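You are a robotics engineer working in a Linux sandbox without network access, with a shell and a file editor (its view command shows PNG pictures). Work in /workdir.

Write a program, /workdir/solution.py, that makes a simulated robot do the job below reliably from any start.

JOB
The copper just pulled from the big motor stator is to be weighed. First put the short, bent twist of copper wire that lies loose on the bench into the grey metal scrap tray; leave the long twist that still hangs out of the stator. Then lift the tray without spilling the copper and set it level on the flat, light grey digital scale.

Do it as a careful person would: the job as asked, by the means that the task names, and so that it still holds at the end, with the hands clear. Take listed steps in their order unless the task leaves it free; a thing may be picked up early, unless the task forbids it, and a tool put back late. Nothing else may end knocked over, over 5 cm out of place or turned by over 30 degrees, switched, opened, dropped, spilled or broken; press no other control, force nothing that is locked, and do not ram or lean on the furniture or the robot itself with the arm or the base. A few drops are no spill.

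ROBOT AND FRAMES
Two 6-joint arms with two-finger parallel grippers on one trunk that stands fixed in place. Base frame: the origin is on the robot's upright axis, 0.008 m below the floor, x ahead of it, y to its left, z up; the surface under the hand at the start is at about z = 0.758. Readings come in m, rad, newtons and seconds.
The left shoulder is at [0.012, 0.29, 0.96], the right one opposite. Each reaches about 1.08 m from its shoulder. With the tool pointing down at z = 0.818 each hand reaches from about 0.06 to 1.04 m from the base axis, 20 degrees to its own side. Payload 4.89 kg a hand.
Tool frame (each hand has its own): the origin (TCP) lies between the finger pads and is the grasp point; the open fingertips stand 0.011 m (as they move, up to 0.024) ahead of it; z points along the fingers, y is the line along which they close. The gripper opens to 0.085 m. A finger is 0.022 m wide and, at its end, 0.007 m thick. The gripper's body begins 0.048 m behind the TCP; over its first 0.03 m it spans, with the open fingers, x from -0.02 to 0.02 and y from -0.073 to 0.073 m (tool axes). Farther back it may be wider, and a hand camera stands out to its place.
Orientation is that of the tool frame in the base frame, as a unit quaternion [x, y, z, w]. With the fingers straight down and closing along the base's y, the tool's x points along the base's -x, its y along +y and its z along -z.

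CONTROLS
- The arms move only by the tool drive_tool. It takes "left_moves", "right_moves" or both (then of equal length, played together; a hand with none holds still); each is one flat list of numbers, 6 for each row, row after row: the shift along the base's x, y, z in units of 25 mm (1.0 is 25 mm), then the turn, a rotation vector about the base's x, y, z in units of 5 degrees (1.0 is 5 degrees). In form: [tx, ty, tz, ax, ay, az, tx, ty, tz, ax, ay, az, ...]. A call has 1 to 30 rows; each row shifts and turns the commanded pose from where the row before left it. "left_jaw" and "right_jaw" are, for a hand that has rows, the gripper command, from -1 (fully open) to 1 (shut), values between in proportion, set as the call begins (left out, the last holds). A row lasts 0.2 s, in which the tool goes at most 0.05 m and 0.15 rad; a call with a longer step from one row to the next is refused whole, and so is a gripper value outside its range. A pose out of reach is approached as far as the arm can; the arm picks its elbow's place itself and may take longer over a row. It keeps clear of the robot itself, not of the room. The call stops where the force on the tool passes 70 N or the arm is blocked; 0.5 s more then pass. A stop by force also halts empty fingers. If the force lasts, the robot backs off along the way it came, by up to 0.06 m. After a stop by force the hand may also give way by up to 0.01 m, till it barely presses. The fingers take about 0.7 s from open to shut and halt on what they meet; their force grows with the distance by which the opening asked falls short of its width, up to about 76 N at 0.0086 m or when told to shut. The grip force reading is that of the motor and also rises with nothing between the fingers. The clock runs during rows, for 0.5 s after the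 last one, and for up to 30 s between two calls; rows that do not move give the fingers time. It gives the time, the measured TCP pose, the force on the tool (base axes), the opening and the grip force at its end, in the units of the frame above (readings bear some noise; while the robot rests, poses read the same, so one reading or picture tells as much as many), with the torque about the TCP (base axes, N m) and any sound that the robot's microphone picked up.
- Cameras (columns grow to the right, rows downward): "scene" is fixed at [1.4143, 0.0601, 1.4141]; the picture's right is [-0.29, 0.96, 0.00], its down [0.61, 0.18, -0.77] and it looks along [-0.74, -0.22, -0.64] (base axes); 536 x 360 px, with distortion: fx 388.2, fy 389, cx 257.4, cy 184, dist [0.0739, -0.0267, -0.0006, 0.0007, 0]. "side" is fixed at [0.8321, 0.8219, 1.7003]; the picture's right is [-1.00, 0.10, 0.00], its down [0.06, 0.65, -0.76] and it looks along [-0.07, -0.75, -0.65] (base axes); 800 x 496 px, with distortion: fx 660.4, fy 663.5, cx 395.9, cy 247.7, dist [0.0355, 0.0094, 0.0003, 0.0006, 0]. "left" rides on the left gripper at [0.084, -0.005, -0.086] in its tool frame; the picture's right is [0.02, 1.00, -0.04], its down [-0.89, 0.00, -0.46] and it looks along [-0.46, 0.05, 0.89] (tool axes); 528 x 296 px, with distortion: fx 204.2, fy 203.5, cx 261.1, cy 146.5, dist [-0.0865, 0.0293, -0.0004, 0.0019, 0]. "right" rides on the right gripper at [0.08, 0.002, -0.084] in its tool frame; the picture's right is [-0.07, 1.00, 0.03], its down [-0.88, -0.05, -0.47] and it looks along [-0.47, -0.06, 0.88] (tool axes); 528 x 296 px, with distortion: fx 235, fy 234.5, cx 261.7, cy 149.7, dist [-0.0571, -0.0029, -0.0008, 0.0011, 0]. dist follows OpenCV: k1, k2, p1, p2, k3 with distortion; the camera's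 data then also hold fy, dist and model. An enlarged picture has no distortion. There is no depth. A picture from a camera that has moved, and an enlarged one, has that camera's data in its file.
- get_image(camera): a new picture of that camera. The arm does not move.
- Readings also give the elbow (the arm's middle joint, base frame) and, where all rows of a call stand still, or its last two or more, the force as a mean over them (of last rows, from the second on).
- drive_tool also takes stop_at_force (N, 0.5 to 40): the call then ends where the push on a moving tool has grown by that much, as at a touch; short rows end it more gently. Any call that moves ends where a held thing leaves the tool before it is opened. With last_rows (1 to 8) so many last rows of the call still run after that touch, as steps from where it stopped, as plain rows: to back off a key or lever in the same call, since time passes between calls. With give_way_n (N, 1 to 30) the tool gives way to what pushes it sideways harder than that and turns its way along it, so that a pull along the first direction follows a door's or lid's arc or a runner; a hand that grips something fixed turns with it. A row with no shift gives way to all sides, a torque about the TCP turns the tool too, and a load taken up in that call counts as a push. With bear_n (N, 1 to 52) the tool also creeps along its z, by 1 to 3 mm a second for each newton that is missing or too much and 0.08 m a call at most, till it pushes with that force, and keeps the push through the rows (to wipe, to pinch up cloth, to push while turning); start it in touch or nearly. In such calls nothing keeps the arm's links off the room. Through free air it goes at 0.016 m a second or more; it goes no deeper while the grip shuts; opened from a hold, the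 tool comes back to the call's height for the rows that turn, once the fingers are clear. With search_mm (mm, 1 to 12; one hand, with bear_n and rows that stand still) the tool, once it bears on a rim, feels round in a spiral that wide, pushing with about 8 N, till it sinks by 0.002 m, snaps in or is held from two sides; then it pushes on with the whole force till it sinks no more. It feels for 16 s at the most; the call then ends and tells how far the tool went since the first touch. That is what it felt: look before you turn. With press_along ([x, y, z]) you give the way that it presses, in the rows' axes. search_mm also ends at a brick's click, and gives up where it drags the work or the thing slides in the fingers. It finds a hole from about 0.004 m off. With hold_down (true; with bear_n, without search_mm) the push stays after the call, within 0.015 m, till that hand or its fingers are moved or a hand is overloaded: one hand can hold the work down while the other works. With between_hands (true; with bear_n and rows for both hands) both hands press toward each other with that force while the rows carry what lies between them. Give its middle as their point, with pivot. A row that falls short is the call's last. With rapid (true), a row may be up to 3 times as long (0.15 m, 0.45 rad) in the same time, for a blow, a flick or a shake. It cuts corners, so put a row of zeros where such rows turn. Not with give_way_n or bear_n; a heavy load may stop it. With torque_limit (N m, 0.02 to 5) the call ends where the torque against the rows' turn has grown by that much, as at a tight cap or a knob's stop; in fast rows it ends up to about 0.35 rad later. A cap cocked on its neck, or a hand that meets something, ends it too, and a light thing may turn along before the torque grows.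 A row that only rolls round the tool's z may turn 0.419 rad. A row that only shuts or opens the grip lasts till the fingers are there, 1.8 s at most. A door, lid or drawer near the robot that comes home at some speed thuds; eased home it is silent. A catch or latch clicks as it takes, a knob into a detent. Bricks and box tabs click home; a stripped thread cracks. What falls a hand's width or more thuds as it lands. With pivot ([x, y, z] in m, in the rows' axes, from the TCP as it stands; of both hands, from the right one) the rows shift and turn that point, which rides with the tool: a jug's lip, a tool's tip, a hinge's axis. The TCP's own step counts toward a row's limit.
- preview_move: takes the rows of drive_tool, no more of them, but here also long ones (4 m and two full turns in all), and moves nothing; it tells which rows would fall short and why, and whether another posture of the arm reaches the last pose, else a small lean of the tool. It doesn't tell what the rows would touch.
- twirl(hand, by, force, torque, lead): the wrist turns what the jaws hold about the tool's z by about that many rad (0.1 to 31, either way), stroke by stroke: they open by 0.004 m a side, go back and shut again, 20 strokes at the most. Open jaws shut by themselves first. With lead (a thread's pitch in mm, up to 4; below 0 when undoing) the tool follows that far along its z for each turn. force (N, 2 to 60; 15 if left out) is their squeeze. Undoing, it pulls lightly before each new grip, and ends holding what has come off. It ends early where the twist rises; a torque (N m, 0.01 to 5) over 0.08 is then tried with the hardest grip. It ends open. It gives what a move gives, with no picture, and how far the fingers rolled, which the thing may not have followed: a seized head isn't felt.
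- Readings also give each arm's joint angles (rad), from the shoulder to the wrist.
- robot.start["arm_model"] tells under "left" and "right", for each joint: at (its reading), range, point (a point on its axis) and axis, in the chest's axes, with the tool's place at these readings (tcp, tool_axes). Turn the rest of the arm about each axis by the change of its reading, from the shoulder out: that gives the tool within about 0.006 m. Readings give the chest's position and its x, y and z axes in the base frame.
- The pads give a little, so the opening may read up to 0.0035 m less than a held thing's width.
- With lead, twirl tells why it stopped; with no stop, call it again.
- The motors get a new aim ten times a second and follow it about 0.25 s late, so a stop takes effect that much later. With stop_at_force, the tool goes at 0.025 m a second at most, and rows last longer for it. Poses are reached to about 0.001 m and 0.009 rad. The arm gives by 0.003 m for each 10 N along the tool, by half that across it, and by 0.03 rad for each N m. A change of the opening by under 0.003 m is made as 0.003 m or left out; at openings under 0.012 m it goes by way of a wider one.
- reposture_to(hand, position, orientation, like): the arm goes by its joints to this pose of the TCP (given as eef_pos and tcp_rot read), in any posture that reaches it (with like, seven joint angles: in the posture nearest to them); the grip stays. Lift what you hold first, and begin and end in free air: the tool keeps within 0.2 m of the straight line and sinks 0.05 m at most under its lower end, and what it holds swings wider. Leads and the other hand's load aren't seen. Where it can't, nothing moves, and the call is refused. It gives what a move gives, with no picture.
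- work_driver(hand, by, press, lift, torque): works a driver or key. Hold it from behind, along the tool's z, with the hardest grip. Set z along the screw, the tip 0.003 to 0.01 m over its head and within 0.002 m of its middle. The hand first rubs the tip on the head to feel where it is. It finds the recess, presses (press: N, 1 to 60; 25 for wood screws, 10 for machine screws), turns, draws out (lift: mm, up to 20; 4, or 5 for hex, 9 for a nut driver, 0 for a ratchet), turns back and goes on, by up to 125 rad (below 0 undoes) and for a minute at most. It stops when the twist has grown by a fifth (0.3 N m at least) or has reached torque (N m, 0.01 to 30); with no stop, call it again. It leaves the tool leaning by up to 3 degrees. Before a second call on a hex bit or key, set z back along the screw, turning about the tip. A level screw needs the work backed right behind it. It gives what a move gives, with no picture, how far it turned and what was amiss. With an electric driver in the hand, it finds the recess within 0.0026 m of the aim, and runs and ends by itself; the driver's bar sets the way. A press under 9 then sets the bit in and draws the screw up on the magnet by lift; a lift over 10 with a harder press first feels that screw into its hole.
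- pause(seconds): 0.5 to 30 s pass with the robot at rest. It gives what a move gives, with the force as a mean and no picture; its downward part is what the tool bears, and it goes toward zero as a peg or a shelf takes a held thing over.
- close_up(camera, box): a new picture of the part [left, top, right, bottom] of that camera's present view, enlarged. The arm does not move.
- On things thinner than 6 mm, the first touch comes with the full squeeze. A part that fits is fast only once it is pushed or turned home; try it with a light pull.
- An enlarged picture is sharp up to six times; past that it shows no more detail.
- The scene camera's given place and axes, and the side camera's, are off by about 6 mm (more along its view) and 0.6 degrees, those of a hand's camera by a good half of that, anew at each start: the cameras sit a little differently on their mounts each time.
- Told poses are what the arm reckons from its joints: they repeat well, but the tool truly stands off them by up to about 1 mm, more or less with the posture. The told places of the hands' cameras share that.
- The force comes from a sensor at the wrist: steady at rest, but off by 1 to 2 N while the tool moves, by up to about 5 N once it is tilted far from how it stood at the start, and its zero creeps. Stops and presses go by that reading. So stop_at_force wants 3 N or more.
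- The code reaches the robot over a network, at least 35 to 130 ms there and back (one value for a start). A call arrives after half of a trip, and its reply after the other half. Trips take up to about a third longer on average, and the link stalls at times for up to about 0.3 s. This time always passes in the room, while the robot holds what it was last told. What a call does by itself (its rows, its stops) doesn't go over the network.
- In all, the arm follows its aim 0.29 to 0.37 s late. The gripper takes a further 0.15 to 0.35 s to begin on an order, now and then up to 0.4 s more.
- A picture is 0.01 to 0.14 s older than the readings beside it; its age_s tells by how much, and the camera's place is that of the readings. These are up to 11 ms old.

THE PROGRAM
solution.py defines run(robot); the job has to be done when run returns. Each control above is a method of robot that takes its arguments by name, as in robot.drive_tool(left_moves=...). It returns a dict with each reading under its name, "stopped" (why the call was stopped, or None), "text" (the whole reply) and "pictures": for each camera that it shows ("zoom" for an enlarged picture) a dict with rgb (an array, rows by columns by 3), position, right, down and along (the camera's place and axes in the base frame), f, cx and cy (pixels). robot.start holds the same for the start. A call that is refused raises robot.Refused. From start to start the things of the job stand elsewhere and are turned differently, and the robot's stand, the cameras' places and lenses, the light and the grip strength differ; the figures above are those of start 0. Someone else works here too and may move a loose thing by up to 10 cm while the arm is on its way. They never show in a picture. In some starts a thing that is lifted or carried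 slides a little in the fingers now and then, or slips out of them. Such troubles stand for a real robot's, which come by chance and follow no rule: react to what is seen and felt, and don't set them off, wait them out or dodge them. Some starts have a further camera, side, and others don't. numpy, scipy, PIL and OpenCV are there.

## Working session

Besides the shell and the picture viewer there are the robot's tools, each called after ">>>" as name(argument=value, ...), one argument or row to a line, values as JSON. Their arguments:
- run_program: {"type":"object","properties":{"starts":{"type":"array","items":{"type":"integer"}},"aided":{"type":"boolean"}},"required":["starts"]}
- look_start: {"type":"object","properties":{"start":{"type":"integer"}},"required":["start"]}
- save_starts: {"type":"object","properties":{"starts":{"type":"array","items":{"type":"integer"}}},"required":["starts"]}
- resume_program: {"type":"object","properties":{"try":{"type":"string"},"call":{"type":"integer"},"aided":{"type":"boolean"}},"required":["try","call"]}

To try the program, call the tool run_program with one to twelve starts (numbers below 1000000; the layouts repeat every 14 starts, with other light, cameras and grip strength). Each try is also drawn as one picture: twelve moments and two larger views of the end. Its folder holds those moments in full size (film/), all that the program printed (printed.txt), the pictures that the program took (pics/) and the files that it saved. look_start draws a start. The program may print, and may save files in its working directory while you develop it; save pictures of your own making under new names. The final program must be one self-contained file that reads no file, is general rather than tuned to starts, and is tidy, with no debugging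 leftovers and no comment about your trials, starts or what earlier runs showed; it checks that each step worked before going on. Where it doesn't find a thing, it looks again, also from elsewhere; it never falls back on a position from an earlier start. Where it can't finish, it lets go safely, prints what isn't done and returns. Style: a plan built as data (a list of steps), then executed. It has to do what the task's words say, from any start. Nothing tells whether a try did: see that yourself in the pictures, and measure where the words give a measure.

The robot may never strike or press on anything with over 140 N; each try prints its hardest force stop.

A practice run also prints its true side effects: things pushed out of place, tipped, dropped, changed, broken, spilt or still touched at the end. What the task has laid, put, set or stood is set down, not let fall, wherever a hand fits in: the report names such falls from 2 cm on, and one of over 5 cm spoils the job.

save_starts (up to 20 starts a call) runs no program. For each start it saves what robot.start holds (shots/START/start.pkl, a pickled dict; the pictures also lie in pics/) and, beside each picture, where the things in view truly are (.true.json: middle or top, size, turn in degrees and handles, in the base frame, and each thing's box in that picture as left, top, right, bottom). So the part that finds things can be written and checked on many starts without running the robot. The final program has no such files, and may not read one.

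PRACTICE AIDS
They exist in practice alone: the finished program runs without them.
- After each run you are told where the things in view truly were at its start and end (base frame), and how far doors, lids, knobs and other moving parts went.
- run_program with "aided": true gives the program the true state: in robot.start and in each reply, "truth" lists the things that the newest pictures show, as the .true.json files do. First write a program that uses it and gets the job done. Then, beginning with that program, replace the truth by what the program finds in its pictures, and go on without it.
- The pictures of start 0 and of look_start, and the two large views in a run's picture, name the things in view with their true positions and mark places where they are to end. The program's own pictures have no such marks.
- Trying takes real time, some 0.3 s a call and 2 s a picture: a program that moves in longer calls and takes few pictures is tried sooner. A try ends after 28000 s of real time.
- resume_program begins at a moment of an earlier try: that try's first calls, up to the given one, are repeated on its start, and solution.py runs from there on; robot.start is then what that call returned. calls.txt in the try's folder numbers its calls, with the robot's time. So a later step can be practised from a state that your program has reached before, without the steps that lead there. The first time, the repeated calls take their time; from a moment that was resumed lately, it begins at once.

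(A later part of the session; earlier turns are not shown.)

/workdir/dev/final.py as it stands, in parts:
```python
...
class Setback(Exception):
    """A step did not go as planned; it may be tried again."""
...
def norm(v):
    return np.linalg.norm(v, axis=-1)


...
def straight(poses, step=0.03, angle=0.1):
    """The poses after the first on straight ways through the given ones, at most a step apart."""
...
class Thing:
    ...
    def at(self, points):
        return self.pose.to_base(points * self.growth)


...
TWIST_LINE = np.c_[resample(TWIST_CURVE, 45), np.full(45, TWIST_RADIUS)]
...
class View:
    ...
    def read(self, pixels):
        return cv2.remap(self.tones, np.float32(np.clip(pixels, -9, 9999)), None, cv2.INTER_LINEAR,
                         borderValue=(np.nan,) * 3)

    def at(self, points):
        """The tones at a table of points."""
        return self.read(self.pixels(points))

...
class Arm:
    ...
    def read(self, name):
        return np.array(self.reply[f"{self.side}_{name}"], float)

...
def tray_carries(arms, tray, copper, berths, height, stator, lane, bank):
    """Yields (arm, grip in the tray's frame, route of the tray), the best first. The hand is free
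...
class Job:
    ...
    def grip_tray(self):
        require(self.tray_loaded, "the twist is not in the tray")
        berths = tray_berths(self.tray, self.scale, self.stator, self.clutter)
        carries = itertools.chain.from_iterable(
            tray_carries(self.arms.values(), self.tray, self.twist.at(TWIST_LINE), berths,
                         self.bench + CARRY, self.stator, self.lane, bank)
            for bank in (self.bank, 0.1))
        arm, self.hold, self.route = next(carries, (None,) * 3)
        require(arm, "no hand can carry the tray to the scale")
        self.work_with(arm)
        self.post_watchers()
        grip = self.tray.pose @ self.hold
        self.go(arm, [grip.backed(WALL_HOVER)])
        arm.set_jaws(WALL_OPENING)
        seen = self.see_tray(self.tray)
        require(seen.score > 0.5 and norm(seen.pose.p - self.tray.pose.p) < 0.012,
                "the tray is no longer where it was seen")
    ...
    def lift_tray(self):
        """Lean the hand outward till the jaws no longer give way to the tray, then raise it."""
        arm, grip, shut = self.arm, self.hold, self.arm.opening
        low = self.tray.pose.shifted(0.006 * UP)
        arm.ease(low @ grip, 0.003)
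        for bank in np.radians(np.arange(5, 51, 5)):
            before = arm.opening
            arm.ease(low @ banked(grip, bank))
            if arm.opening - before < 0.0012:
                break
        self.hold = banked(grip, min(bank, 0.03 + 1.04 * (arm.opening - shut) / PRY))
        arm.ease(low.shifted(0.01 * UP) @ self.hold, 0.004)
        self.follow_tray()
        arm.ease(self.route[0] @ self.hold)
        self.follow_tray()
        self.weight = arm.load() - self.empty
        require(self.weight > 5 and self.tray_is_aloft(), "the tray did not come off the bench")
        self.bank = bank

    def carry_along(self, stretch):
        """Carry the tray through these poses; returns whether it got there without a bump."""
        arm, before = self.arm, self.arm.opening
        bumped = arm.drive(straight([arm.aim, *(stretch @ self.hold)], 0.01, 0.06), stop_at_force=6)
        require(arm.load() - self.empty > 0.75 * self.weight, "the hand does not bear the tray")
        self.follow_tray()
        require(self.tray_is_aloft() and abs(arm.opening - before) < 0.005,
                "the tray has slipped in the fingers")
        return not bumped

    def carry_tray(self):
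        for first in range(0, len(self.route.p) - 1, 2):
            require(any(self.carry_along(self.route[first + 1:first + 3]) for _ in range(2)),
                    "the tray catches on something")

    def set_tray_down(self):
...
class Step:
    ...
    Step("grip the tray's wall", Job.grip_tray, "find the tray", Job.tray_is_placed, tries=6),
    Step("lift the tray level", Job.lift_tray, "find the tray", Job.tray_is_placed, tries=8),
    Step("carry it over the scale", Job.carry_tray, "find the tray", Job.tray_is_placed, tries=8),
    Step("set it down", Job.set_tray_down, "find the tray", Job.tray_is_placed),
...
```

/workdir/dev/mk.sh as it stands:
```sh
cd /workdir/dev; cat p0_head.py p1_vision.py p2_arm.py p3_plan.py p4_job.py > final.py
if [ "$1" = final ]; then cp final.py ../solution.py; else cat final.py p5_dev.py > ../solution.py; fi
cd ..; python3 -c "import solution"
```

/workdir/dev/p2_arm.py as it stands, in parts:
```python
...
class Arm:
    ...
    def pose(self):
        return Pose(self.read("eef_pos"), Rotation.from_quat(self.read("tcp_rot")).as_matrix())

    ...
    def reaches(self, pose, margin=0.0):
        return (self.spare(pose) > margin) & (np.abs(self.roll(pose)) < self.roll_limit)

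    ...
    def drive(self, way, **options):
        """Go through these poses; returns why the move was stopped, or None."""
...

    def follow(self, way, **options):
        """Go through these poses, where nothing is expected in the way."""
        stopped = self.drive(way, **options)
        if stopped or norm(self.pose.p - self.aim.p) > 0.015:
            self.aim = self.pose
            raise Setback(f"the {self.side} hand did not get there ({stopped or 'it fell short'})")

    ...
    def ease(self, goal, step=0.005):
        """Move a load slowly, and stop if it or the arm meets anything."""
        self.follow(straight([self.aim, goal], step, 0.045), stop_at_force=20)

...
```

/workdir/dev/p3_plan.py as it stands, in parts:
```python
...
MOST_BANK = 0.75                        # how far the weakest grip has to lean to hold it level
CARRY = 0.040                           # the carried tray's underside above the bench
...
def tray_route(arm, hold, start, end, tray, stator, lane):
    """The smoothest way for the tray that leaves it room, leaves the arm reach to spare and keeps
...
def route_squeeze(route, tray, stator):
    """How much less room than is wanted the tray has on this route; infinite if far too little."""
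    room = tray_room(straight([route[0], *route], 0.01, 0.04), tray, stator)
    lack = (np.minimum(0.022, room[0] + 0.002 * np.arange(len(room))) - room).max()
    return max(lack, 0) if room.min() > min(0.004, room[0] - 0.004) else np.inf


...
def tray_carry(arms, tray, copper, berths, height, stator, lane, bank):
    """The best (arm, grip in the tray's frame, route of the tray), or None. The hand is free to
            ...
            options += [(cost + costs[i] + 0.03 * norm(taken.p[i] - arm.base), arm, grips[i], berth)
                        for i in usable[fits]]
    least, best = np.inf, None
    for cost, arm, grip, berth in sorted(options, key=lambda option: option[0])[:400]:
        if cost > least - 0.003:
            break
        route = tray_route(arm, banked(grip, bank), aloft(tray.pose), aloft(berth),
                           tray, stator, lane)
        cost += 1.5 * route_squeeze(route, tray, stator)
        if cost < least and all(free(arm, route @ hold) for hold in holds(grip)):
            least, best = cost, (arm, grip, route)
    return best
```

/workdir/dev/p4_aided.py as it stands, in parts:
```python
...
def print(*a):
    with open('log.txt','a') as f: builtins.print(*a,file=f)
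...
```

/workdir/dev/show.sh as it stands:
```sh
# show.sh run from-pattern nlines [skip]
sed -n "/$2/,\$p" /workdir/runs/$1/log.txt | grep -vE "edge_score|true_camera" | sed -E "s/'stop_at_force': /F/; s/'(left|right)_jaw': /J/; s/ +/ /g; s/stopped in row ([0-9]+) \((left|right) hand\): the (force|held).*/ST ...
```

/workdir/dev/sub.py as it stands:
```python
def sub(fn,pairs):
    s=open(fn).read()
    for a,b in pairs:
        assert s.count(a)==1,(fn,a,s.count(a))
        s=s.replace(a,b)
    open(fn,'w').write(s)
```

```bash
cd /workdir/dev; python3 - <<'E'
from sub import sub
sub('p3_plan.py',[("np.minimum(0.022, room[0]","np.minimum(0.016, room[0]"),("cost += 1.5 * route_squeeze","cost += route_squeeze")])
sub('p4_job.py',[
('''        carries = itertools.chain.from_iterable(
            tray_carries(self.arms.values(), self.tray, self.twist.at(TWIST_LINE), berths,
                         self.bench + CARRY, self.stator, self.lane, bank)
            for bank in (self.bank, 0.1))
        arm, self.hold, self.route = next(carries, (None,) * 3)
''','''        carries = (tray_carry(self.arms.values(), self.tray, self.twist.at(TWIST_LINE), berths,
                              self.bench + CARRY, self.stator, self.lane, share * self.bank)
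                   for share in (1, 0.8, 0.15))
        arm, self.hold, self.route = next(filter(None, carries), (None,) * 3)
'''),
('''        self.bank = bank

    def carry_along''','''        self.bank = min(bank, MOST_BANK)

    def carry_along'''),
('''        arm, before = self.arm, self.arm.opening
        bumped = arm.drive(straight([arm.aim, *(stretch @ self.hold)], 0.01, 0.06), stop_at_force=6)
''','''        arm, origin, before = self.arm, self.arm.aim, self.arm.opening
        bumped = arm.drive(straight([origin, *(stretch @ self.hold)], 0.01, 0.06), stop_at_force=6)
        if arm.fell_short():
            arm.ease(origin)
            raise Setback("the arm cannot follow the tray's route")
'''),
('''    def carry_tray(self):
''','''    def carry_tray(self):
        if not self.arm.reaches(self.route @ self.hold).all():
            self.route = tray_route(self.arm, self.hold, self.route[0], self.route[-1],
                                    self.tray, self.stator, self.lane)
'''),
('Job.tray_is_placed, tries=8),\n    Step("carry','Job.tray_is_placed, tries=12),\n    Step("carry'),
('Job.tray_is_placed, tries=8),\n    Step("set','Job.tray_is_placed, tries=12),\n    Step("set'),
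])
sub('p2_arm.py',[
('''    def follow(self, way, **options):
        """Go through these poses, where nothing is expected in the way."""
        stopped = self.drive(way, **options)
        if stopped or norm(self.pose.p - self.aim.p) > 0.015:
            self.aim = self.pose
''','''    def fell_short(self):
        """Whether the last move ended far from its aim; if so, the next counts from here."""
        short = norm(self.pose.p - self.aim.p) > 0.015
        if short:
            self.aim = self.pose
        return short

    def follow(self, way, **options):
        """Go through these poses, where nothing is expected in the way."""
        stopped = self.drive(way, **options)
        if stopped or self.fell_short():
''')])
E
OMP_NUM_THREADS=1 python3 pc8.py; cd ..; sh dev/mk.sh; awk 'length>100' dev/final.py; grep -n itertools dev/final.py
```

```text
0 l L6 x-0 o32 t-53 r27 s8 1s | r L6 x-0 o32 t-54 r23 s26 1s | l L0 x-0 o32 t-51 r31 s17 1s | r L6 x-0 o32 t-53 r26 s12 1s
1 r L0 x-0 o32 t-66 r17 s28 1s | r L0 x-0 o32 t-68 r23 s19 1s | r L0 x-0 o32 t-65 r13 s40 1s | r L0 x-0 o32 t-63 r24 s24 1s
2 r L0 x-0 o32 t-57 r24 s24 1s | r L0 x-0 o32 t-55 r24 s38 1s | r L0 x-0 o32 t-57 r22 s15 1s | r L0 x-0 o32 t-57 r24 s23 1s
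3 r L0 x-0 o39 t-65 r13 s118 1s | r L0 x-0 o36 t-75 r10 s119 1s | r L0 x-0 o35 t-68 r16 s118 1s | r L0 x-0 o34 t-69 r23 s119 1s
4 l L0 x-0 o32 t-60 r21 s55 1s | l L0 x-0 o32 t-62 r23 s46 1s | l L0 x-0 o32 t-63 r26 s73 1s | l L0 x-0 o32 t-60 r24 s53 1s
5 r L12 x-0 o32 t-59 r19 s15 1s | r L12 x-0 o32 t-53 r25 s4 1s | r L12 x-0 o32 t-53 r24 s2 1s | r L12 x-0 o32 t-61 r29 s21 0s
6 l L0 x-0 o32 t-54 r29 s117 1s | l L0 x-0 o32 t-60 r24 s124 1s | l L0 x-0 o32 t-52 r27 s127 1s | l L0 x-0 o32 t-57 r24 s123 1s
7 l L6 x-0 o32 t-56 r22 s7 1s | l L6 x-0 o32 t-53 r29 s12 1s | l L6 x-0 o32 t-54 r26 s15 1s | l L6 x-0 o32 t-55 r24 s8 1s
8 r L0 x-0 o32 t-47 r30 s24 0s | r L0 x-0 o32 t-47 r26 s15 0s | r L0 x-0 o32 t-45 r27 s23 0s | r L0 x-0 o32 t-42 r29 s28 0s
9 l L0 x-0 o32 t-48 r26 s65 1s | l L0 x-0 o32 t-50 r19 s67 1s | l L0 x-0 o32 t-50 r30 s74 1s | l L0 x-0 o32 t-46 r26 s45 1s
10 l L6 x-0 o36 t-58 r17 s12 2s | l L6 x-0 o32 t-64 r9 s2 3s | l L12 x-0 o34 t-65 r14 s12 4s | l L12 x-0 o32 t-61 r16 s1 3s
11 l L12 x-0 o32 t-69 r20 s13 1s | l L0 x-0 o32 t-67 r17 s11 1s | l L12 x10 o32 t-67 r17 s5 0s | l L12 x-0 o34 t-70 r23 s5 1s
12 l L0 x-0 o32 t-51 r31 s32 1s | l L0 x-0 o32 t-52 r28 s52 1s | l L0 x-0 o32 t-49 r32 s36 1s | l L0 x-0 o32 t-48 r26 s24 1s
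13 l L0 x-0 o32 t-66 r22 s70 1s | l L0 x-0 o34 t-62 r21 s93 1s | l L0 x-0 o32 t-63 r24 s65 2s | l L0 x-0 o32 t-62 r29 s52 1s
8088 l L6 x-0 o32 t-68 r10 s7 4s | l L6 x-0 o40 t-54 r7 s13 7s | l L12 x-0 o32 t-54 r14 s15 2s | l L12 x-0 o34 t-45 r25 s16 2s
9:import itertools
466:    options = list(itertools.product(np.radians(np.arange(0, 360, 8)), (1, -1)))
810:    for angle, low, high in itertools.product(np.radians(np.arange(-90, 91, 30)),
```

>>> run_program(
  starts=[8088,10,24,115],
  aided=true,
)

```text
start 8088: the program ran to its end; ended at 225 s after 152 calls; force stops 0; side effects: none; picture: runs/027_start8088/film.png
truly, at the start (base frame, m): pulled copper coil middle [0.389, 0.888, 0.752]; copper scrap tray top [0.123, 0.979, 0.746], turned -47.0 degrees; copper scrap tray middle [0.123, 0.979, 0.771], turned -47.0 degrees; scrap scale pan top [0.411, 0.62, 0.761], turned 30.0 degrees; press lever middle [0.638, 0.339, 0.922], turned to -0.0 degrees (shut 0.0, open 100.0); scrap scale tare button middle [0.511, 0.558, 0.762], slid to -0.0 (shut 0.0, open 0.002); press ram middle [0.691, 0.256, 0.845], slid to -0.0 (shut 0.0, open 0.038); scrap scale middle [0.42, 0.604, 0.752], turned 30.0 degrees; flat screwdriver middle [0.577, 0.613, 0.755], turned 106.0 degrees; 21 mm shim ring middle [0.659, 0.581, 0.745], turned -57.0 degrees; rubber sealing ring middle [0.669, 0.483, 0.746], turned -47.0 degrees; bolt and nut middle [0.648, 0.405, 0.751], turned -74.0 degrees; bolt and nut middle [0.681, 0.425, 0.751], turned -69.0 degrees; steel bar middle [0.431, 0.781, 0.749], turned 31.0 degrees; bolt and nut middle [0.715, 0.439, 0.751], turned -64.0 degrees; hex nut middle [0.747, 0.532, 0.747], turned -30.0 degrees
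truly, at the end (base frame, m): pulled copper coil middle [0.36, 0.688, 0.773]; copper scrap tray top [0.383, 0.633, 0.764], turned -120.0 degrees; copper scrap tray middle [0.383, 0.633, 0.789], turned -120.0 degrees; scrap scale pan top [0.411, 0.62, 0.761], turned 30.0 degrees; press lever middle [0.638, 0.339, 0.922], turned to -0.0 degrees (shut 0.0, open 100.0)
truly, parts that move: press lever turns from 0 (shut) to 100 (open) degrees: -0 at the start, -0 to -0 on the way, -0 at the end; scrap scale tare button slides from 0 (shut) to 2 (open) mm: -0 at the start, -0 to -0 on the way, -0 at the end; press ram slides from 0 (shut) to 38 (open) mm: -0 at the start, -0 to -0 on the way, -0 at the end
Done: the twist is in the tray, and the tray is level on the scale.

start 10: the program ran to its end; ended at 225 s after 150 calls; force stops 0; side effects: none; picture: runs/027_start10/film.png
truly, at the start (base frame, m): pulled copper coil middle [0.388, 0.888, 0.752]; copper scrap tray top [0.123, 0.979, 0.746], turned -47.0 degrees; copper scrap tray middle [0.123, 0.979, 0.771], turned -47.0 degrees; scrap scale pan top [0.411, 0.62, 0.761], turned 30.0 degrees; scrap scale middle [0.42, 0.604, 0.752], turned 30.0 degrees; scrap scale tare button middle [0.51, 0.558, 0.762], slid to -0.0 (shut 0.0, open 0.002); steel bar middle [0.43, 0.781, 0.749], turned 31.0 degrees; flat screwdriver middle [0.577, 0.614, 0.755], turned 106.0 degrees; half drawn copper coil middle [0.578, 0.842, 0.779]; press lever middle [0.637, 0.339, 0.922], turned to -0.0 degrees (shut 0.0, open 100.0); 21 mm shim ring middle [0.659, 0.581, 0.745], turned -57.0 degrees; burnt copper coil middle [0.521, 1.064, 1.002]; rubber sealing ring middle [0.669, 0.483, 0.746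], turned -47.0 degrees; burnt copper coil middle [0.595, 1.045, 0.989]; burnt copper coil middle [0.469, 1.076, 0.966]; motor stator middle [0.563, 1.053, 0.952], turned -18.0 degrees
truly, at the end (base frame, m): pulled copper coil middle [0.373, 0.639, 0.773]; copper scrap tray top [0.384, 0.632, 0.764], turned -120.0 degrees; copper scrap tray middle [0.384, 0.632, 0.789], turned -120.0 degrees; scrap scale pan top [0.411, 0.62, 0.761], turned 30.0 degrees; press lever middle [0.637, 0.339, 0.922], turned to -0.0 degrees (shut 0.0, open 100.0)
truly, parts that move: scrap scale tare button slides from 0 (shut) to 2 (open) mm: -0 at the start, -0 to -0 on the way, -0 at the end; press lever turns from 0 (shut) to 100 (open) degrees: -0 at the start, -0 to -0 on the way, -0 at the end
Done: the twist is in the tray, and the tray is level on the scale.

start 24: the program ran to its end; ended at 222 s after 146 calls; force stops 0; side effects: none; picture: runs/027_start24/film.png
truly, at the start (base frame, m): pulled copper coil middle [0.389, 0.888, 0.752]; copper scrap tray top [0.123, 0.979, 0.746], turned -47.0 degrees; copper scrap tray middle [0.123, 0.979, 0.771], turned -47.0 degrees; scrap scale pan top [0.411, 0.62, 0.761], turned 30.0 degrees; press ram middle [0.691, 0.256, 0.845], slid to -0.0 (shut 0.0, open 0.038); press lever middle [0.638, 0.339, 0.922], turned to -0.0 degrees (shut 0.0, open 100.0); scrap scale middle [0.42, 0.604, 0.752], turned 30.0 degrees; scrap scale tare button middle [0.511, 0.558, 0.762], slid to -0.0 (shut 0.0, open 0.002); flat screwdriver middle [0.577, 0.613, 0.755], turned 106.0 degrees; steel bar middle [0.431, 0.781, 0.749], turned 31.0 degrees
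truly, at the end (base frame, m): pulled copper coil middle [0.359, 0.621, 0.773]; copper scrap tray top [0.376, 0.62, 0.764], turned -110.0 degrees; copper scrap tray middle [0.376, 0.62, 0.789], turned -110.0 degrees; scrap scale pan top [0.411, 0.62, 0.761], turned 30.0 degrees; press lever middle [0.638, 0.339, 0.922], turned to -0.0 degrees (shut 0.0, open 100.0)
truly, parts that move: press ram slides from 0 (shut) to 38 (open) mm: -0 at the start, -0 to -0 on the way, -0 at the end; press lever turns from 0 (shut) to 100 (open) degrees: -0 at the start, -0 to -0 on the way, -0 at the end; scrap scale tare button slides from 0 (shut) to 2 (open) mm: -0 at the start, -0 to -0 on the way, -0 at the end
Done: the twist is in the tray, and the tray is level on the scale.

start 115: the program ran to its end; ended at 370 s after 249 calls; force stops 0; side effects: none; picture: runs/027_start115/film.png
truly, at the start (base frame, m): pulled copper coil middle [0.444, -0.881, 0.76]; copper scrap tray top [0.69, -0.746, 0.753], turned -180.0 degrees; copper scrap tray middle [0.69, -0.746, 0.779], turned -180.0 degrees; scrap scale pan top [0.208, -0.718, 0.769], turned -104.0 degrees; scrap scale middle [0.19, -0.713, 0.76], turned -104.0 degrees
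truly, at the end (base frame, m): pulled copper coil middle [0.247, -0.704, 0.781]; copper scrap tray top [0.239, -0.718, 0.771], turned 105.0 degrees; copper scrap tray middle [0.239, -0.718, 0.797], turned 105.0 degrees; scrap scale pan top [0.208, -0.718, 0.769], turned -104.0 degrees
truly, parts that move: press lever turns from 0 (shut) to 100 (open) degrees: -0 at the start, -0 to -0 on the way, -0 at the end; scrap scale tare button slides from 0 (shut) to 2 (open) mm: -0 at the start, -0 to -0 on the way, -0 at the end
carry it over the scale: the hand does not bear the tray
carry it over the scale: the hand does not bear the tray
Done: the twist is in the tray, and the tray is level on the scale.
```

```bash
cd /workdir; sh dev/show.sh 027_start8088 "STEP lift the tray" 70 | grep -vE "find_box|find_twist|clutter|pause" | cut -c1-130; echo; sh dev/show.sh 027_start115 "STEP lift the tray" 170 | grep -vE "find_box|find_twist|clutter" | cut -c1-120 | grep -vE "J0\.|F6\.0|F4"
```

```text
STEP lift the tray level
 81 t143 3 {F20} [0.0396 0.8855 0.7763] lean6 w 0.0029 18.4 [0.2 0.6 -6.4] 
 82 t144 2 {F20} [0.0392 0.8846 0.7759] lean7 w 0.0055 21.2 [0.6 -0.4 -8.9] 
 83 t145 2 {F20} [0.0389 0.8847 0.7756] lean10 w 0.0088 22.2 [0.5 -0.6 -9.7] 
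 84 t146 2 {F20} [0.0386 0.8847 0.776] lean14 w 0.0128 19.8 [-0.4 -1.1 -10.6] 
 85 t147 2 {F20} [0.0388 0.8844 0.7765] lean19 w 0.0172 19.2 [-0.9 -0.2 -10.8] 
 86 t148 2 {F20} [0.0378 0.884 0.7778] lean24 w 0.0209 19.1 [-1.4 -1.4 -10.4] 
 87 t150 2 {F20} [0.0379 0.8839 0.7779] lean28 w 0.0244 20.0 [-0.8 -0.7 -11.9] 
 88 t151 2 {F20} [0.0372 0.8835 0.7791] lean33 w 0.0279 22.2 [-0.6 -1.3 -12.5] 
 89 t152 2 {F20} [0.0356 0.8832 0.7801] lean37 w 0.0299 23.3 [-1.7 -1.7 -13.0] 
 90 t153 2 {F20} [0.0361 0.8822 0.7806] lean43 w 0.0304 22.3 [-0.5 -0.5 -13.7] 
 91 t155 3 {F20} [0.0366 0.8823 0.7918] lean40 w 0.0304 23.2 [-0.6 -0.2 -12.7] 
 fit_thing [0.1295 0.9754 0.7641] y130.2 t1.8 s0.64 ERR [1. 2. 1.] tt 3 low 0.758
 95 t158 5 {F20} [0.0352 0.8833 0.8153] lean39 w 0.0304 21.9 [-0.4 -0.7 -12.8] 
 fit_thing [0.1228 0.9781 0.7848] y131.6 t1.3 s0.75 ERR [0. 1. 0.] tt 1 low 0.781
STEP carry it over the scale
 100 t164 6 {F6} [0.0493 0.8344 0.818] lean37 w 0.0304 23.2 [-1.0 -0.1 -13.4] 
 fit_thing [0.1397 0.9254 0.7843] y129.3 t0.1 s0.77 ERR [-0. 0. 1.] tt 0 low 0.783
 105 t169 6 {F6} [0.0673 0.7913 0.8173] lean37 w 0.0304 23.3 [-0.6 -0.2 -12.9] 
 fit_thing [0.1637 0.8756 0.7841] y125.4 t0.3 s0.76 ERR [-0. 1. 1.] tt 0 low 0.783
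 110 t174 4 {F6} [0.0895 0.7599 0.8171] lean37 w 0.0304 23.4 [-0.6 0.5 -12.5] 
 fit_thing [0.1961 0.8316 0.7846] y117.9 t0.3 s0.76 ERR [0. 0. 0.] tt 0 low 0.783
 115 t178 5 {F6} [0.1148 0.7292 0.816] lean37 w 0.0304 22.5 [-1.7 0.1 -13.3] 
 fit_thing [0.2284 0.7885 0.7836] y111.9 t0.3 s0.78 ERR [-1. 1. 1.] tt 0 low 0.783
 120 t183 5 {F6} [0.1416 0.6993 0.8168] lean37 w 0.0304 22.5 [-0.8 0.0 -13.4] 
 fit_thing [0.2606 0.746 0.7843] y105.5 t0.2 s0.78 ERR [-0. -0. 1.] tt 1 low 0.781
 125 t187 5 {F6} [0.1683 0.6855 0.8161] lean37 w 0.0304 22.5 [0.1 -0.1 -12.3] 
 fit_thing [0.2947 0.7037 0.7846] y92.9 t0.4 s0.80 ERR [-0. -0. 2.] tt 0 low 0.782
 130 t192 6 {F6} [0.214 0.6804 0.8152] lean37 w 0.0304 22.4 [-0.2 0.4 -10.8] 
 fit_thing [0.3414 0.6725 0.7834] y80.8 t0.4 s0.80 ERR [-1. 0. 2.] tt 1 low 0.779
 135 t197 7 {F6} [0.2652 0.6873 0.8159] lean37 w 0.0304 22.7 [-0.2 0.7 -11.5] 
 fit_thing [0.3819 0.6346 0.7846] y59.9 t0.3 s0.81 ERR [-0. 1. 2.] tt 0 low 0.781
STEP set it down
 140 t201 1 {F20} [0.2657 0.6863 0.8158] lean37 w 0.0304 23.1 [0.5 0.6 -10.5] 
 141 t205 25 {F7.92} [0.2652 0.6865 0.7953] lean37 w 0.0299 22.5 [-0.2 -0.2 -9.8] STOP18 force
 142 t208 3 {J-0.17} [0.2652 0.6862 0.7944] lean36 w 0.0495 0.1 [0.9 0.1 1.0] 
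 143 t211 10 {} [0.265 0.6858 0.903] lean36 w 0.0495 0.1 [0.1 -0.3 -0.1] 
STEP see it level on the scale
 145 t214 12 {} [0.443 0.6324 1.0847] lean21 w 0.0495 0.1 [1.2 -0.8 0.2] 
 146 t216 3 {J-1.0} [0.4423 0.6332 1.0847] lean21 w 0.0851 0.1 [1.1 -0.9 -0.2] 
 fit_thing [0.3859 0.6591 0.75 ] y59.8 t0.7 s0.43 ERR [ 3. 26. -11.] tt 0 low 0.761
 fit_thing [0.3843 0.6381 0.7621] y59.9 t0.2 s0.63 ERR [1. 5. 1.] tt 0 low 0.761
 fit_thing [0.3829 0.6336 0.7642] y60.1 t0.6 s0.79 ERR [-0. 1. 3.] tt 0 low 0.761
STEP take the hand away
 152 t225 18 {} [0.4196 0.3561 1.2284] lean30 w 0.0851 0.1 [1.6 -1.5 -0.2] 
STATORERR [16. 3.] -5 bench err 1
CAMERR [array([0.0015 0.0035]) array([0. 0.])]

STEP lift the tray level
 82 t153 3 {F20} [0.6874 -0.621 0.7821] lean0 w 0.0029 16.8 [0.3 -0.3 -6.9] 
 83 t154 2 {F20} [0.6874 -0.6213 0.7818] lean4 w 0.0052 19.9 [0.8 1.0 -9.0] 
 84 t156 2 {F20} [0.6876 -0.6208 0.7822] lean9 w 0.0088 19.5 [-1.8 2.8 -9.2] 
 85 t157 2 {F20} [0.6876 -0.6205 0.7817] lean14 w 0.0133 18.4 [-2.3 2.7 -8.7] 
 86 t158 2 {F20} [0.6873 -0.6207 0.7833] lean19 w 0.0172 17.1 [-1.5 2.5 -8.6] 
 87 t159 2 {F20} [0.6872 -0.6208 0.7835] lean23 w 0.0204 17.4 [-0.9 1.8 -10.3] 
 88 t160 2 {F20} [0.6877 -0.6203 0.7843] lean28 w 0.0248 17.9 [-0.8 0.3 -9.8] 
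 89 t161 2 {F20} [0.688 -0.6193 0.7846] lean33 w 0.0283 20.1 [-0.1 0.4 -10.2] 
 90 t163 2 {F20} [0.6876 -0.6185 0.7848] lean38 w 0.03 20.7 [-0.1 1.1 -12.3] 
 91 t164 2 {F20} [0.6879 -0.6178 0.7863] lean42 w 0.03 20.3 [0.0 1.0 -12.2] 
 92 t165 3 {F20} [0.688 -0.6172 0.7978] lean39 w 0.0304 20.9 [-0.4 1.2 -12.4] 
 fit_thing [ 0.6895 -0.7456 0.7696] y0.2 t1.4 s0.73 ERR [-0. 0. -0.] tt 2 low 0.765
 96 t168 5 {F20} [0.6878 -0.6196 0.8217] lean38 w 0.0304 20.6 [-0.2 0.9 -11.8] 
 fit_thing [ 0.6896 -0.748 0.7925] y0.1 t1.3 s0.77 ERR [-0. -0. -0.] tt 1 low 0.788
 100 pause [0.0 1.2 -11.8] [1.42 -0.02 -0.03] 0.0304 20.5
STEP carry it over the scale
 101 t174 6 {F6} [0.6424 -0.5848 0.8231] lean37 w 0.0304 20.6 [0.8 0.8 -11.8] 
 102 pause [0.6 0.7 -11.6] [1.49 -0.04 -0.07] 0.0304 20.6
 fit_thing [ 0.6374 -0.7123 0.7903] y-3.2 t0.5 s0.75 ERR [ 1. -0. -0.] tt 0 low 0.79
 106 t180 7 {F6} [0.588 -0.5719 0.8235] lean37 w 0.0304 21.4 [0.0 1.2 -12.3] 
 107 pause [0.1 1.3 -12.5] [1.34 -0.12 -0.02] 0.0304 20.5
 fit_thing [ 0.5797 -0.6993 0.7912] y-4.5 t0.1 s0.74 ERR [-0. -0. -0.] tt 0 low 0.79
 111 t185 6 {F6} [0.5447 -0.5677 0.8235] lean37 w 0.0304 21.5 [0.2 0.7 -12.0] 
 112 pause [0.3 0.8 -12.3] [1.41 -0.25 -0.02] 0.0304 20.6
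 fit_thing [ 0.5252 -0.6938 0.7907] y-9.9 t0.3 s0.77 ERR [0. 0. 0.] tt 0 low 0.789
 116 t189 6 {F6} [0.5326 -0.565 0.8259] lean38 w 0.0 11.3 [-2.3 4.3 3.8] STOP3 force
 117 pause [-0.1 3.8 3.3] [-0.03 -0.03 0.01] 0.0 11.3
SETBACK carry it over the scale the hand does not bear the tray
 118 pause [0.1 3.6 3.1] [-0.05 0.0 0.01] 0.0 11.2
 119 t195 8 {} [0.5324 -0.5652 0.9086] lean37 w 0.0 17.7 [-0.7 0.7 -0.4] 
STEP find the tray
 121 t198 10 {} [0.5828 -0.7071 1.0949] lean20 w 0.0 17.3 [-0.3 -0.3 0.2] 
 122 t200 3 {J-1.0} [0.5837 -0.707 1.0948] lean20 w 0.0852 0.1 [0.4 -0.2 0.3] 
 fit_thing [ 0.5071 -0.7062 0.7568] y170.7 t2.2 s0.67 ERR [ 0. -0. 0.] tt 2 low 0.751
 fit_thing [ 0.5071 -0.7061 0.7569] y170.7 t2.2 s0.67 ERR [ 0. -0. 0.] tt 2 low 0.751
 fit_thing [ 0.5071 -0.7062 0.7569] y170.7 t2.2 s0.67 ERR [ 0. -0. 0.] tt 2 low 0.751
STEP find the scale
 128 t209 19 {} [0.1857 -0.761 1.0664] lean19 w 0.0852 0.1 [0.3 -0.2 -0.1] 
 fit_thing [ 0.1901 -0.7116 0.7509] y165.5 t0.0 s0.90 
STEP grip the tray's wall
 131 t215 20 {} [0.5298 -0.5829 0.8619] lean3 w 0.0852 0.1 [0.0 -0.2 0.2] 
 fit_thing [ 0.5072 -0.7059 0.7567] y170.7 t2.2 s0.77 ERR [ 0. -0. 0.] tt 2 low 0.751
 136 t219 1 {} [0.5293 -0.584 0.8499] lean2 w 0.036 0.0 [-0.1 0.2 0.1] 
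 140 t229 1 {} [0.5261 -0.5833 0.7785] lean2 w 0.02 0.0 [0.3 0.4 2.2] 
 141 pause [-0.1 0.4 2.6] [-0.06 -0.05 0.03] 0.02 0.0
 142 t232 3 {J1.0} [0.5263 -0.5833 0.7802] lean2 w 0.0032 17.4 [-0.8 0.7 5.7] 
 143 pause [-0.7 0.8 5.9] [-0.52 0.19 0.07] 0.0032 17.3
STEP lift the tray level
 144 t235 2 {F20} [0.5264 -0.5838 0.784] lean2 w 0.0029 17.1 [0.9 -0.8 -1.1] 
 145 t236 2 {F20} [0.5262 -0.5828 0.7828] lean4 w 0.0044 18.9 [0.9 2.0 -3.7] 
 146 t237 2 {F20} [0.5261 -0.5829 0.783] lean9 w 0.0075 20.5 [0.4 1.2 -5.4] 
 147 t238 2 {F20} [0.5258 -0.5831 0.783] lean14 w 0.012 17.8 [-1.4 -0.8 -4.7] 
 148 t239 2 {F20} [0.526 -0.5824 0.7832] lean19 w 0.0164 16.3 [-1.0 0.3 -5.4] 
 149 t240 2 {F20} [0.5262 -0.5822 0.7846] lean24 w 0.0204 16.3 [-1.5 -0.3 -6.1] 
 150 t242 2 {F20} [0.5263 -0.5817 0.7842] lean28 w 0.0237 16.8 [-1.1 1.6 -7.8] 
 151 t243 2 {F20} [0.5265 -0.5814 0.7855] lean33 w 0.0276 18.3 [-0.2 0.9 -7.7] 
 152 t244 2 {F20} [0.5272 -0.5803 0.7859] lean38 w 0.0308 19.9 [-1.0 0.8 -8.0] 
 153 t245 2 {F20} [0.5274 -0.5799 0.7863] lean43 w 0.0316 20.6 [-0.1 1.1 -11.9] 
 154 t247 3 {F20} [0.5274 -0.5788 0.7977] lean41 w 0.032 20.7 [-0.2 0.2 -12.3] 
 fit_thing [ 0.5084 -0.7066 0.7711] y171.2 t2.6 s0.75 ERR [ 1. -1. -0.] tt 3 low 0.763
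 158 t250 5 {F20} [0.5257 -0.5805 0.823] lean39 w 0.032 20.8 [0.5 1.0 -12.1] 
 fit_thing [ 0.5059 -0.7067 0.7922] y170.5 t0.2 s0.76 ERR [ 1. -1. -0.] tt 1 low 0.791
 162 pause [0.1 0.9 -12.0] [1.41 -0.28 0.0] 0.032 20.6
STEP carry it over the scale
 163 t256 6 {F6} [0.479 -0.5636 0.8224] lean39 w 0.032 20.7 [0.8 0.8 -11.8] 
 164 pause [1.1 0.7 -11.7] [1.44 -0.25 -0.09] 0.032 20.7
 fit_thing [ 0.4533 -0.6887 0.7903] y167.5 t0.1 s0.76 ERR [ 0. -1. -0.] tt 0 low 0.79
 168 t260 5 {F6} [0.4433 -0.554 0.8232] lean39 w 0.032 20.8 [0.6 0.7 -12.1] 
 169 pause [0.7 0.4 -12.0] [1.39 -0.5 -0.05] 0.032 21.1
 fit_thing [ 0.3996 -0.674 0.7919] y159.2 t0.3 s0.79 ERR [ 1. -1. -1.] tt 1 low 0.79
 173 t265 6 {F6} [0.4253 -0.5832 0.8227] lean39 w 0.032 21.1 [-0.3 0.6 -11.3] 
 174 pause [-0.1 0.2 -11.5] [1.2 -1.01 0.02] 0.032 20.8
 fit_thing [ 0.3467 -0.683 0.7913] y141.2 t0.3 s0.79 ERR [ 1. 0. -0.] tt 1 low 0.789
 178 t270 8 {F6} [0.4059 -0.6325 0.8218] lean37 w 0.0175 20.7 [-0.3 -0.8 -4.3] STOP8 force
 179 pause [-0.4 -0.5 -7.9] [0.37 -0.55 0.14] 0.0172 20.6
SETBACK carry it over the scale the hand does not bear the tray
 180 pause [-0.3 -1.1 -8.2] [0.43 -0.5 0.13] 0.0172 20.4
 181 t274 19 {F11.8} [0.4065 -0.6316 0.8218] lean37 w 0.016 21.4 [-0.5 -1.7 -2.3] STOP5 force
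 183 t280 9 {} [0.4056 -0.6308 0.9081] lean38 w 0.0364 0.0 [-0.6 -0.6 -0.3] 
STEP find the tray
 185 t283 11 {} [0.3627 -0.7407 1.0938] lean20 w 0.0364 0.0 [0.0 0.0 0.4] 
 186 t285 3 {J-1.0} [0.3628 -0.7404 1.0938] lean20 w 0.0852 0.1 [0.1 0.1 -0.1] 
 fit_thing [ 0.298 -0.7071 0.7701] y124.5 t0.0 s0.59 ERR [1. 1. 1.] tt 0 low 0.769
 fit_thing [ 0.2982 -0.7069 0.7701] y124.5 t0.2 s0.59 ERR [1. 1. 1.] tt 0 low 0.769
 fit_thing [ 0.2987 -0.707 0.7702] y124.6 t0.3 s0.59 ERR [2. 1. 1.] tt 0 low 0.769
STEP find the scale
 192 t292 9 {} [0.1564 -0.7602 1.0642] lean20 w 0.0852 0.1 [0.8 0.2 0.8] 
 fit_thing [ 0.1613 -0.6814 0.7509] y86.0 t0.0 s0.60 
 fit_thing [ 0.1941 -0.7111 0.7509] y165.3 t0.0 s0.76 
 fit_thing [ 0.0523 -0.4847 0.7509] y-0.0 t0.0 s0.49 
STEP grip the tray's wall
 195 t297 14 {} [0.399 -0.6347 0.8755] lean1 w 0.0852 0.0 [-0.2 -0.1 -0.4] 
 fit_thing [ 0.2978 -0.7073 0.7698] y124.5 t0.3 s0.76 ERR [1. 1. 0.] tt 0 low 0.769
 200 t301 1 {} [0.4005 -0.6355 0.8625] lean0 w 0.0364 0.1 [-0.4 -0.7 -0.6] 
 204 t311 1 {} [0.4006 -0.6355 0.7919] lean0 w 0.0196 0.0 [0.4 -0.8 1.0] 
 205 pause [0.7 -0.6 1.2] [0.07 0.1 0.01] 0.0196 0.0
 206 t314 3 {J1.0} [0.4003 -0.6356 0.7932] lean1 w 0.0032 16.9 [0.6 0.6 3.8] 
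 207 pause [0.3 0.6 3.8] [-0.43 0.3 -0.12] 0.0032 16.9
STEP lift the tray level
 208 t317 3 {F20} [0.4005 -0.635 0.7965] lean0 w 0.0029 16.6 [-1.1 1.1 -2.0] 
 209 t318 2 {F20} [0.4011 -0.6349 0.7965] lean3 w 0.0044 18.8 [-0.3 0.0 -7.5] 
 210 t319 2 {F20} [0.4009 -0.6346 0.7964] lean8 w 0.0075 20.5 [0.9 0.0 -5.0] 
 211 t320 2 {F20} [0.4017 -0.6344 0.7965] lean13 w 0.012 17.8 [0.2 -1.0 -5.6] 
 212 t321 2 {F20} [0.4019 -0.6342 0.7967] lean18 w 0.0164 16.7 [-1.7 -1.2 -6.2] 
 213 t322 2 {F20} [0.4025 -0.6347 0.7979] lean23 w 0.0204 16.8 [-0.3 1.1 -6.5] 
 214 t324 2 {F20} [0.4026 -0.6342 0.7981] lean28 w 0.0241 17.4 [-0.8 -0.3 -8.4] 
 215 t325 2 {F20} [0.4036 -0.6339 0.7991] lean33 w 0.0276 18.5 [0.6 -0.3 -8.0] 
 216 t326 2 {F20} [0.4039 -0.6334 0.7998] lean38 w 0.0308 20.6 [-0.8 -0.2 -8.8] 
 217 t327 2 {F20} [0.4056 -0.6323 0.7998] lean42 w 0.0316 20.6 [-0.9 0.4 -11.5] 
 218 t329 3 {F20} [0.4052 -0.6325 0.8116] lean40 w 0.032 20.3 [-1.2 -0.2 -11.5] 
 fit_thing [ 0.3014 -0.7064 0.7839] y124.7 t1.8 s0.77 ERR [ 1. -0. -1.] tt 2 low 0.778
 222 t332 3 {F20} [0.4008 -0.6342 0.8229] lean39 w 0.032 21.1 [-0.2 0.2 -12.4] 
 fit_thing [ 0.2978 -0.7087 0.7932] y125.0 t0.8 s0.76 ERR [ 1. -0. 1.] tt 1 low 0.79
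 226 pause [-0.2 0.1 -12.4] [0.85 -1.25 0.03] 0.032 20.8
STEP carry it over the scale
 227 t337 6 {F6} [0.3873 -0.6749 0.8224] lean38 w 0.032 20.6 [-0.2 0.0 -11.8] 
 228 pause [-0.7 0.0 -11.6] [0.66 -1.46 0.03] 0.032 20.5
 fit_thing [ 0.2738 -0.7305 0.79 ] y114.8 t0.2 s0.77 ERR [ 2. -0. 0.] tt 0 low 0.788
 232 t341 4 {F6} [0.3619 -0.6834 0.8226] lean39 w 0.032 20.7 [0.4 0.0 -12.2] 
 233 pause [0.3 -0.3 -11.8] [0.44 -1.44 -0.02] 0.032 20.5
 fit_thing [ 0.2409 -0.7183 0.7915] y104.9 t0.4 s0.77 ERR [ 2. -0. 1.] tt 0 low 0.791
STEP set it down
 237 t345 1 {F20} [0.3614 -0.6835 0.8226] lean38 w 0.032 20.9 [-0.1 -0.4 -12.3] 
 238 t349 25 {F8.16} [0.3617 -0.6829 0.8011] lean39 w 0.032 20.9 [-1.7 0.3 -9.1] STOP19 force
 239 t352 3 {J-0.22} [0.3609 -0.683 0.8011] lean38 w 0.0524 0.0 [-0.1 0.2 0.9] 
 240 t354 10 {} [0.3612 -0.6828 0.9116] lean38 w 0.0524 0.1 [-0.2 0.2 -0.1] 
STEP see it level on the scale
 242 t358 13 {} [0.2312 -0.7674 1.0983] lean18 w 0.0524 0.1 [0.7 -0.3 -0.2] 
 243 t360 3 {J-1.0} [0.2312 -0.7672 1.0984] lean18 w 0.0852 0.0 [0.4 -0.5 -0.3] 
 fit_thing [ 0.2344 -0.7159 0.7642] y104.5 t1.1 s0.63 ERR [-4. 2. -5.] tt 0 low 0.769
 fit_thing [ 0.2351 -0.7156 0.766 ] y104.2 t1.9 s0.65 ERR [-3. 2. -4.] tt 0 low 0.769
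```

View /workdir/runs/027_start8088/film.png

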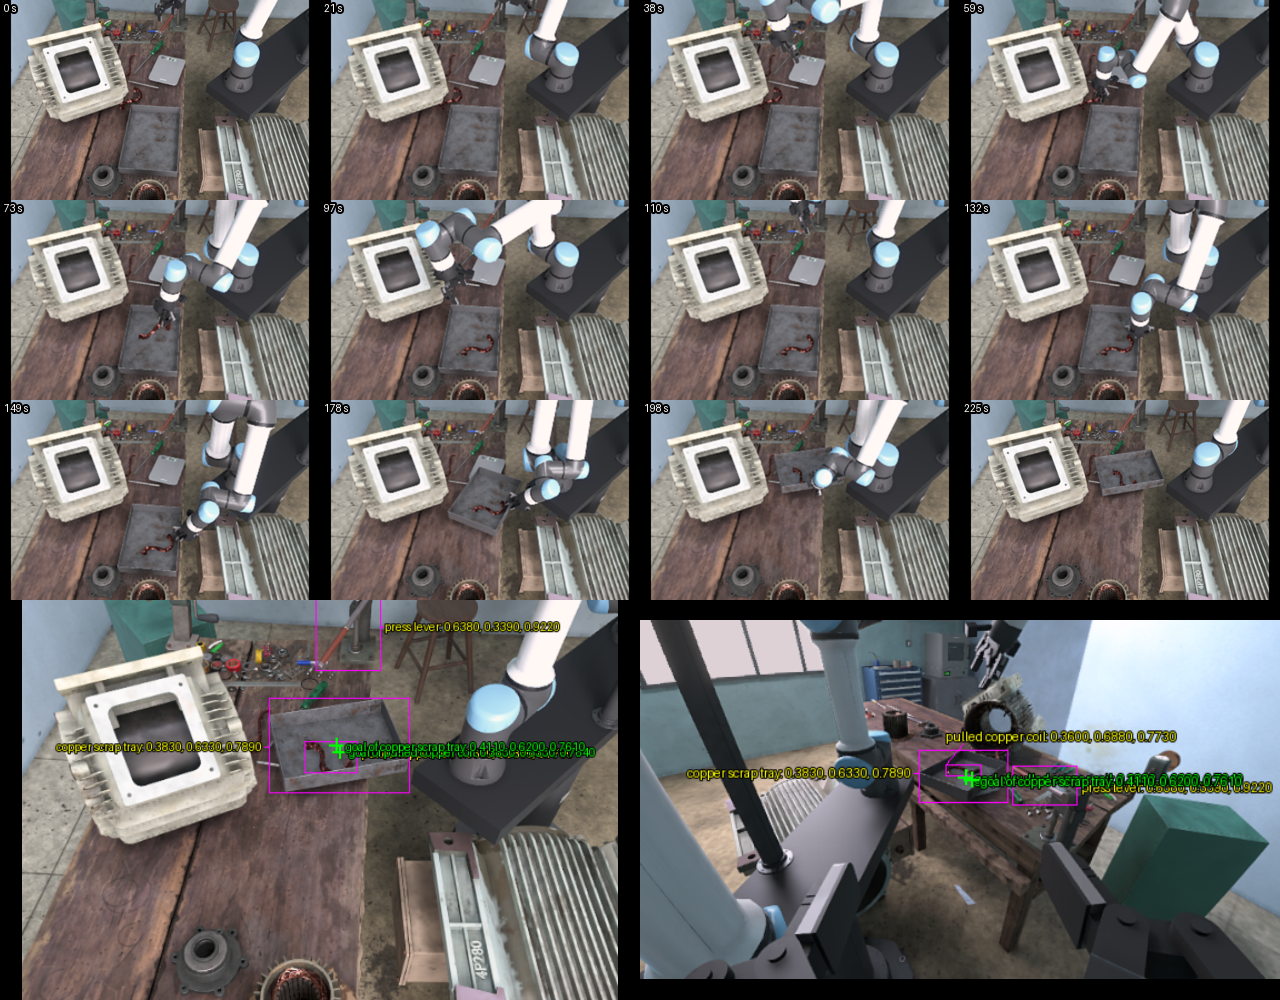

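```bash
cd /workdir; sh dev/mk.sh final; mkdir -p dev/bak4; cp dev/p[0-4]_*.py dev/final.py dev/bak4/; cmp solution.py dev/final.py; wc -l solution.py; awk 'length>100' solution.py; python3 - <<'E'
import ast,re
s=open('/workdir/solution.py').read(); t=ast.parse(s)
names=set()
for n in ast.walk(t):
    if isinstance(n,(ast.FunctionDef,ast.ClassDef)): names.add(n.name)
    if isinstance(n,ast.Name) and isinstance(n.ctx,ast.Store): names.add(n.id)
    if isinstance(n,ast.alias): names.add((n.asname or n.name))
print('unused',[n for n in names if len(re.findall(r'\b'+re.escape(n)+r'\b',s))<2])
print(re.findall(r'open\(|truth|pickle',s))
E
diff dev/bak3/final.py solution.py | head -150
```

```text
1475 solution.py
unused ['run', '__matmul__', '__getitem__']
[]
9d8
< import functools
587c586
<         spare = np.minimum(self.upper + self.fore - 0.012 - length[..., 0], dot(span, out) - 0.12)
---
>         spare = np.minimum(self.upper + self.fore - 0.012 - length[..., 0], dot(span, out) - 0.135)
595a595,598
>     def spare(self, pose):
>         """How far this pose is from stretching the arm out or folding it up."""
>         return self.posture(pose.p, pose.R[..., 2])[2]
> 
597,598c600
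<         spare = self.posture(pose.p, pose.R[..., 2])[2]
<         return (spare > margin) & (np.abs(self.roll(pose)) < self.roll_limit)
---
>         return (self.spare(pose) > margin) & (np.abs(self.roll(pose)) < self.roll_limit)
650a653,659
>     def fell_short(self):
>         """Whether the last move ended far from its aim; if so, the next counts from here."""
>         short = norm(self.pose.p - self.aim.p) > 0.015
>         if short:
>             self.aim = self.pose
>         return short
> 
654,655c663
<         if stopped or norm(self.pose.p - self.aim.p) > 0.015:
<             self.aim = self.pose
---
>         if stopped or self.fell_short():
876,878c884,887
< def tray_route(start, end, tray, stator, lane):
<     """The smoothest way for the tray that leaves it room and keeps its middle near the lane's
<     line, and so over the bench; or None. It is the cheapest path through a lattice of poses."""
---
> def tray_route(arm, hold, start, end, tray, stator, lane):
>     """The smoothest way for the tray that leaves it room, leaves the arm reach to spare and keeps
>     the tray's middle near the lane's line, and so over the bench. It is the cheapest path through
>     a lattice of poses."""
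888a898
>                + 0.1 * np.maximum(0.03 - arm.spare(lattice @ hold), 0) ** 2
890c900
<     strides = norm((shapes[:, None] - shapes) * (0.5, 0.06 * swing)) ** 2
---
>     strides = norm((shapes[:, None] - shapes) * (0.5, 0.1 * swing)) ** 2
900,901c910,917
<     room = tray_room(poses(shapes), tray, stator)
<     return poses(shapes) if room.min() > min(0.012, room[[0, -1]].min() - 0.002) else None
---
>     return poses(shapes)
> 
> 
> def route_squeeze(route, tray, stator):
>     """How much less room than is wanted the tray has on this route; infinite if far too little."""
>     room = tray_room(straight([route[0], *route], 0.01, 0.04), tray, stator)
>     lack = (np.minimum(0.016, room[0] + 0.002 * np.arange(len(room))) - room).max()
>     return max(lack, 0) if room.min() > min(0.004, room[0] - 0.004) else np.inf
909c925
<                                    np.radians(np.arange(-30, 31, 6)))
---
>                                    np.radians(np.arange(-18, 19, 6)))
916c932
<     return (0.8 * np.abs(shift) + 0.1 * lean ** 2 + 0.03 * (room < 0))[usable], poses[usable]
---
>     return (0.8 * np.abs(shift) + 0.2 * lean ** 2 + 0.03 * (room < 0))[usable], poses[usable]
928,930c944,946
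< def tray_carries(arms, tray, copper, berths, height, stator, lane, bank):
<     """Yields (arm, grip in the tray's frame, route of the tray), the best first. The hand is free
<     to lean by this bank on the way, and its wrist stays out of the tools beyond the lane's end."""
---
> def tray_carry(arms, tray, copper, berths, height, stator, lane, bank):
>     """The best (arm, grip in the tray's frame, route of the tray), or None. The hand is free to
>     lean by this bank on the way, and its wrist stays out of the tools beyond the lane's end."""
933,937c949,950
<     @functools.cache
<     def route_to(number):
<         start, end = (Pose.level(np.r_[pose.p[:2], height], pose.yaw)
<                       for pose in (tray.pose, berths[number][1]))
<         return tray_route(start, end, tray, stator, lane)
---
>     def aloft(pose):
>         return Pose.level(np.r_[pose.p[:2], height], pose.yaw)
954c967
<         for number, (cost, berth) in enumerate(berths if len(usable) else []):
---
>         for cost, berth in berths if len(usable) else []:
956,957c969,971
<             fits = np.all([arm.reaches(berth @ hold) for hold in holds(grips[usable])], 0)
<             options += [(cost + costs[i] + 0.03 * norm(taken.p[i] - arm.base), arm, i, number)
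---
>             fits = np.all([arm.reaches(berth @ hold) & clear(arm, berth @ hold)
>                            for hold in holds(grips[usable])], 0)
>             options += [(cost + costs[i] + 0.03 * norm(taken.p[i] - arm.base), arm, grips[i], berth)
959,962c973,982
<     for _, arm, i, number in sorted(options, key=lambda option: option[0])[:1500]:
<         route = route_to(number)
<         if route is not None and all(free(arm, route @ hold) for hold in holds(grips[i])):
<             yield arm, grips[i], route
---
>     least, best = np.inf, None
>     for cost, arm, grip, berth in sorted(options, key=lambda option: option[0])[:400]:
>         if cost > least - 0.003:
>             break
>         route = tray_route(arm, banked(grip, bank), aloft(tray.pose), aloft(berth),
>                            tray, stator, lane)
>         cost += route_squeeze(route, tray, stator)
>         if cost < least and all(free(arm, route @ hold) for hold in holds(grip)):
>             least, best = cost, (arm, grip, route)
>     return best
1301,1305c1321,1324
<         carries = itertools.chain.from_iterable(
<             tray_carries(self.arms.values(), self.tray, self.twist.at(TWIST_LINE), berths,
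<                          self.bench + CARRY, self.stator, self.lane, bank)
<             for bank in (self.bank, 0.1))
<         arm, self.hold, self.route = next(carries, (None,) * 3)
---
>         carries = (tray_carry(self.arms.values(), self.tray, self.twist.at(TWIST_LINE), berths,
>                               self.bench + CARRY, self.stator, self.lane, share * self.bank)
>                    for share in (1, 0.8, 0.15))
>         arm, self.hold, self.route = next(filter(None, carries), (None,) * 3)
1369c1388
<         self.bank = bank
---
>         self.bank = min(bank, MOST_BANK)
1373,1374c1392,1396
<         arm, before = self.arm, self.arm.opening
<         bumped = arm.drive(straight([arm.aim, *(stretch @ self.hold)], 0.01, 0.06), stop_at_force=6)
---
>         arm, origin, before = self.arm, self.arm.aim, self.arm.opening
>         bumped = arm.drive(straight([origin, *(stretch @ self.hold)], 0.01, 0.06), stop_at_force=6)
>         if arm.fell_short():
>             arm.ease(origin)
>             raise Setback("the arm cannot follow the tray's route")
1381a1404,1406
>         if not self.arm.reaches(self.route @ self.hold).all():
>             self.route = tray_route(self.arm, self.hold, self.route[0], self.route[-1],
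>                                     self.tray, self.stator, self.lane)
1422,1423c1447,1448
<     Step("lift the tray level", Job.lift_tray, "find the tray", Job.tray_is_placed, tries=8),
<     Step("carry it over the scale", Job.carry_tray, "find the tray", Job.tray_is_placed, tries=8),
---
>     Step("lift the tray level", Job.lift_tray, "find the tray", Job.tray_is_placed, tries=12),
>     Step("carry it over the scale", Job.carry_tray, "find the tray", Job.tray_is_placed, tries=12),
```

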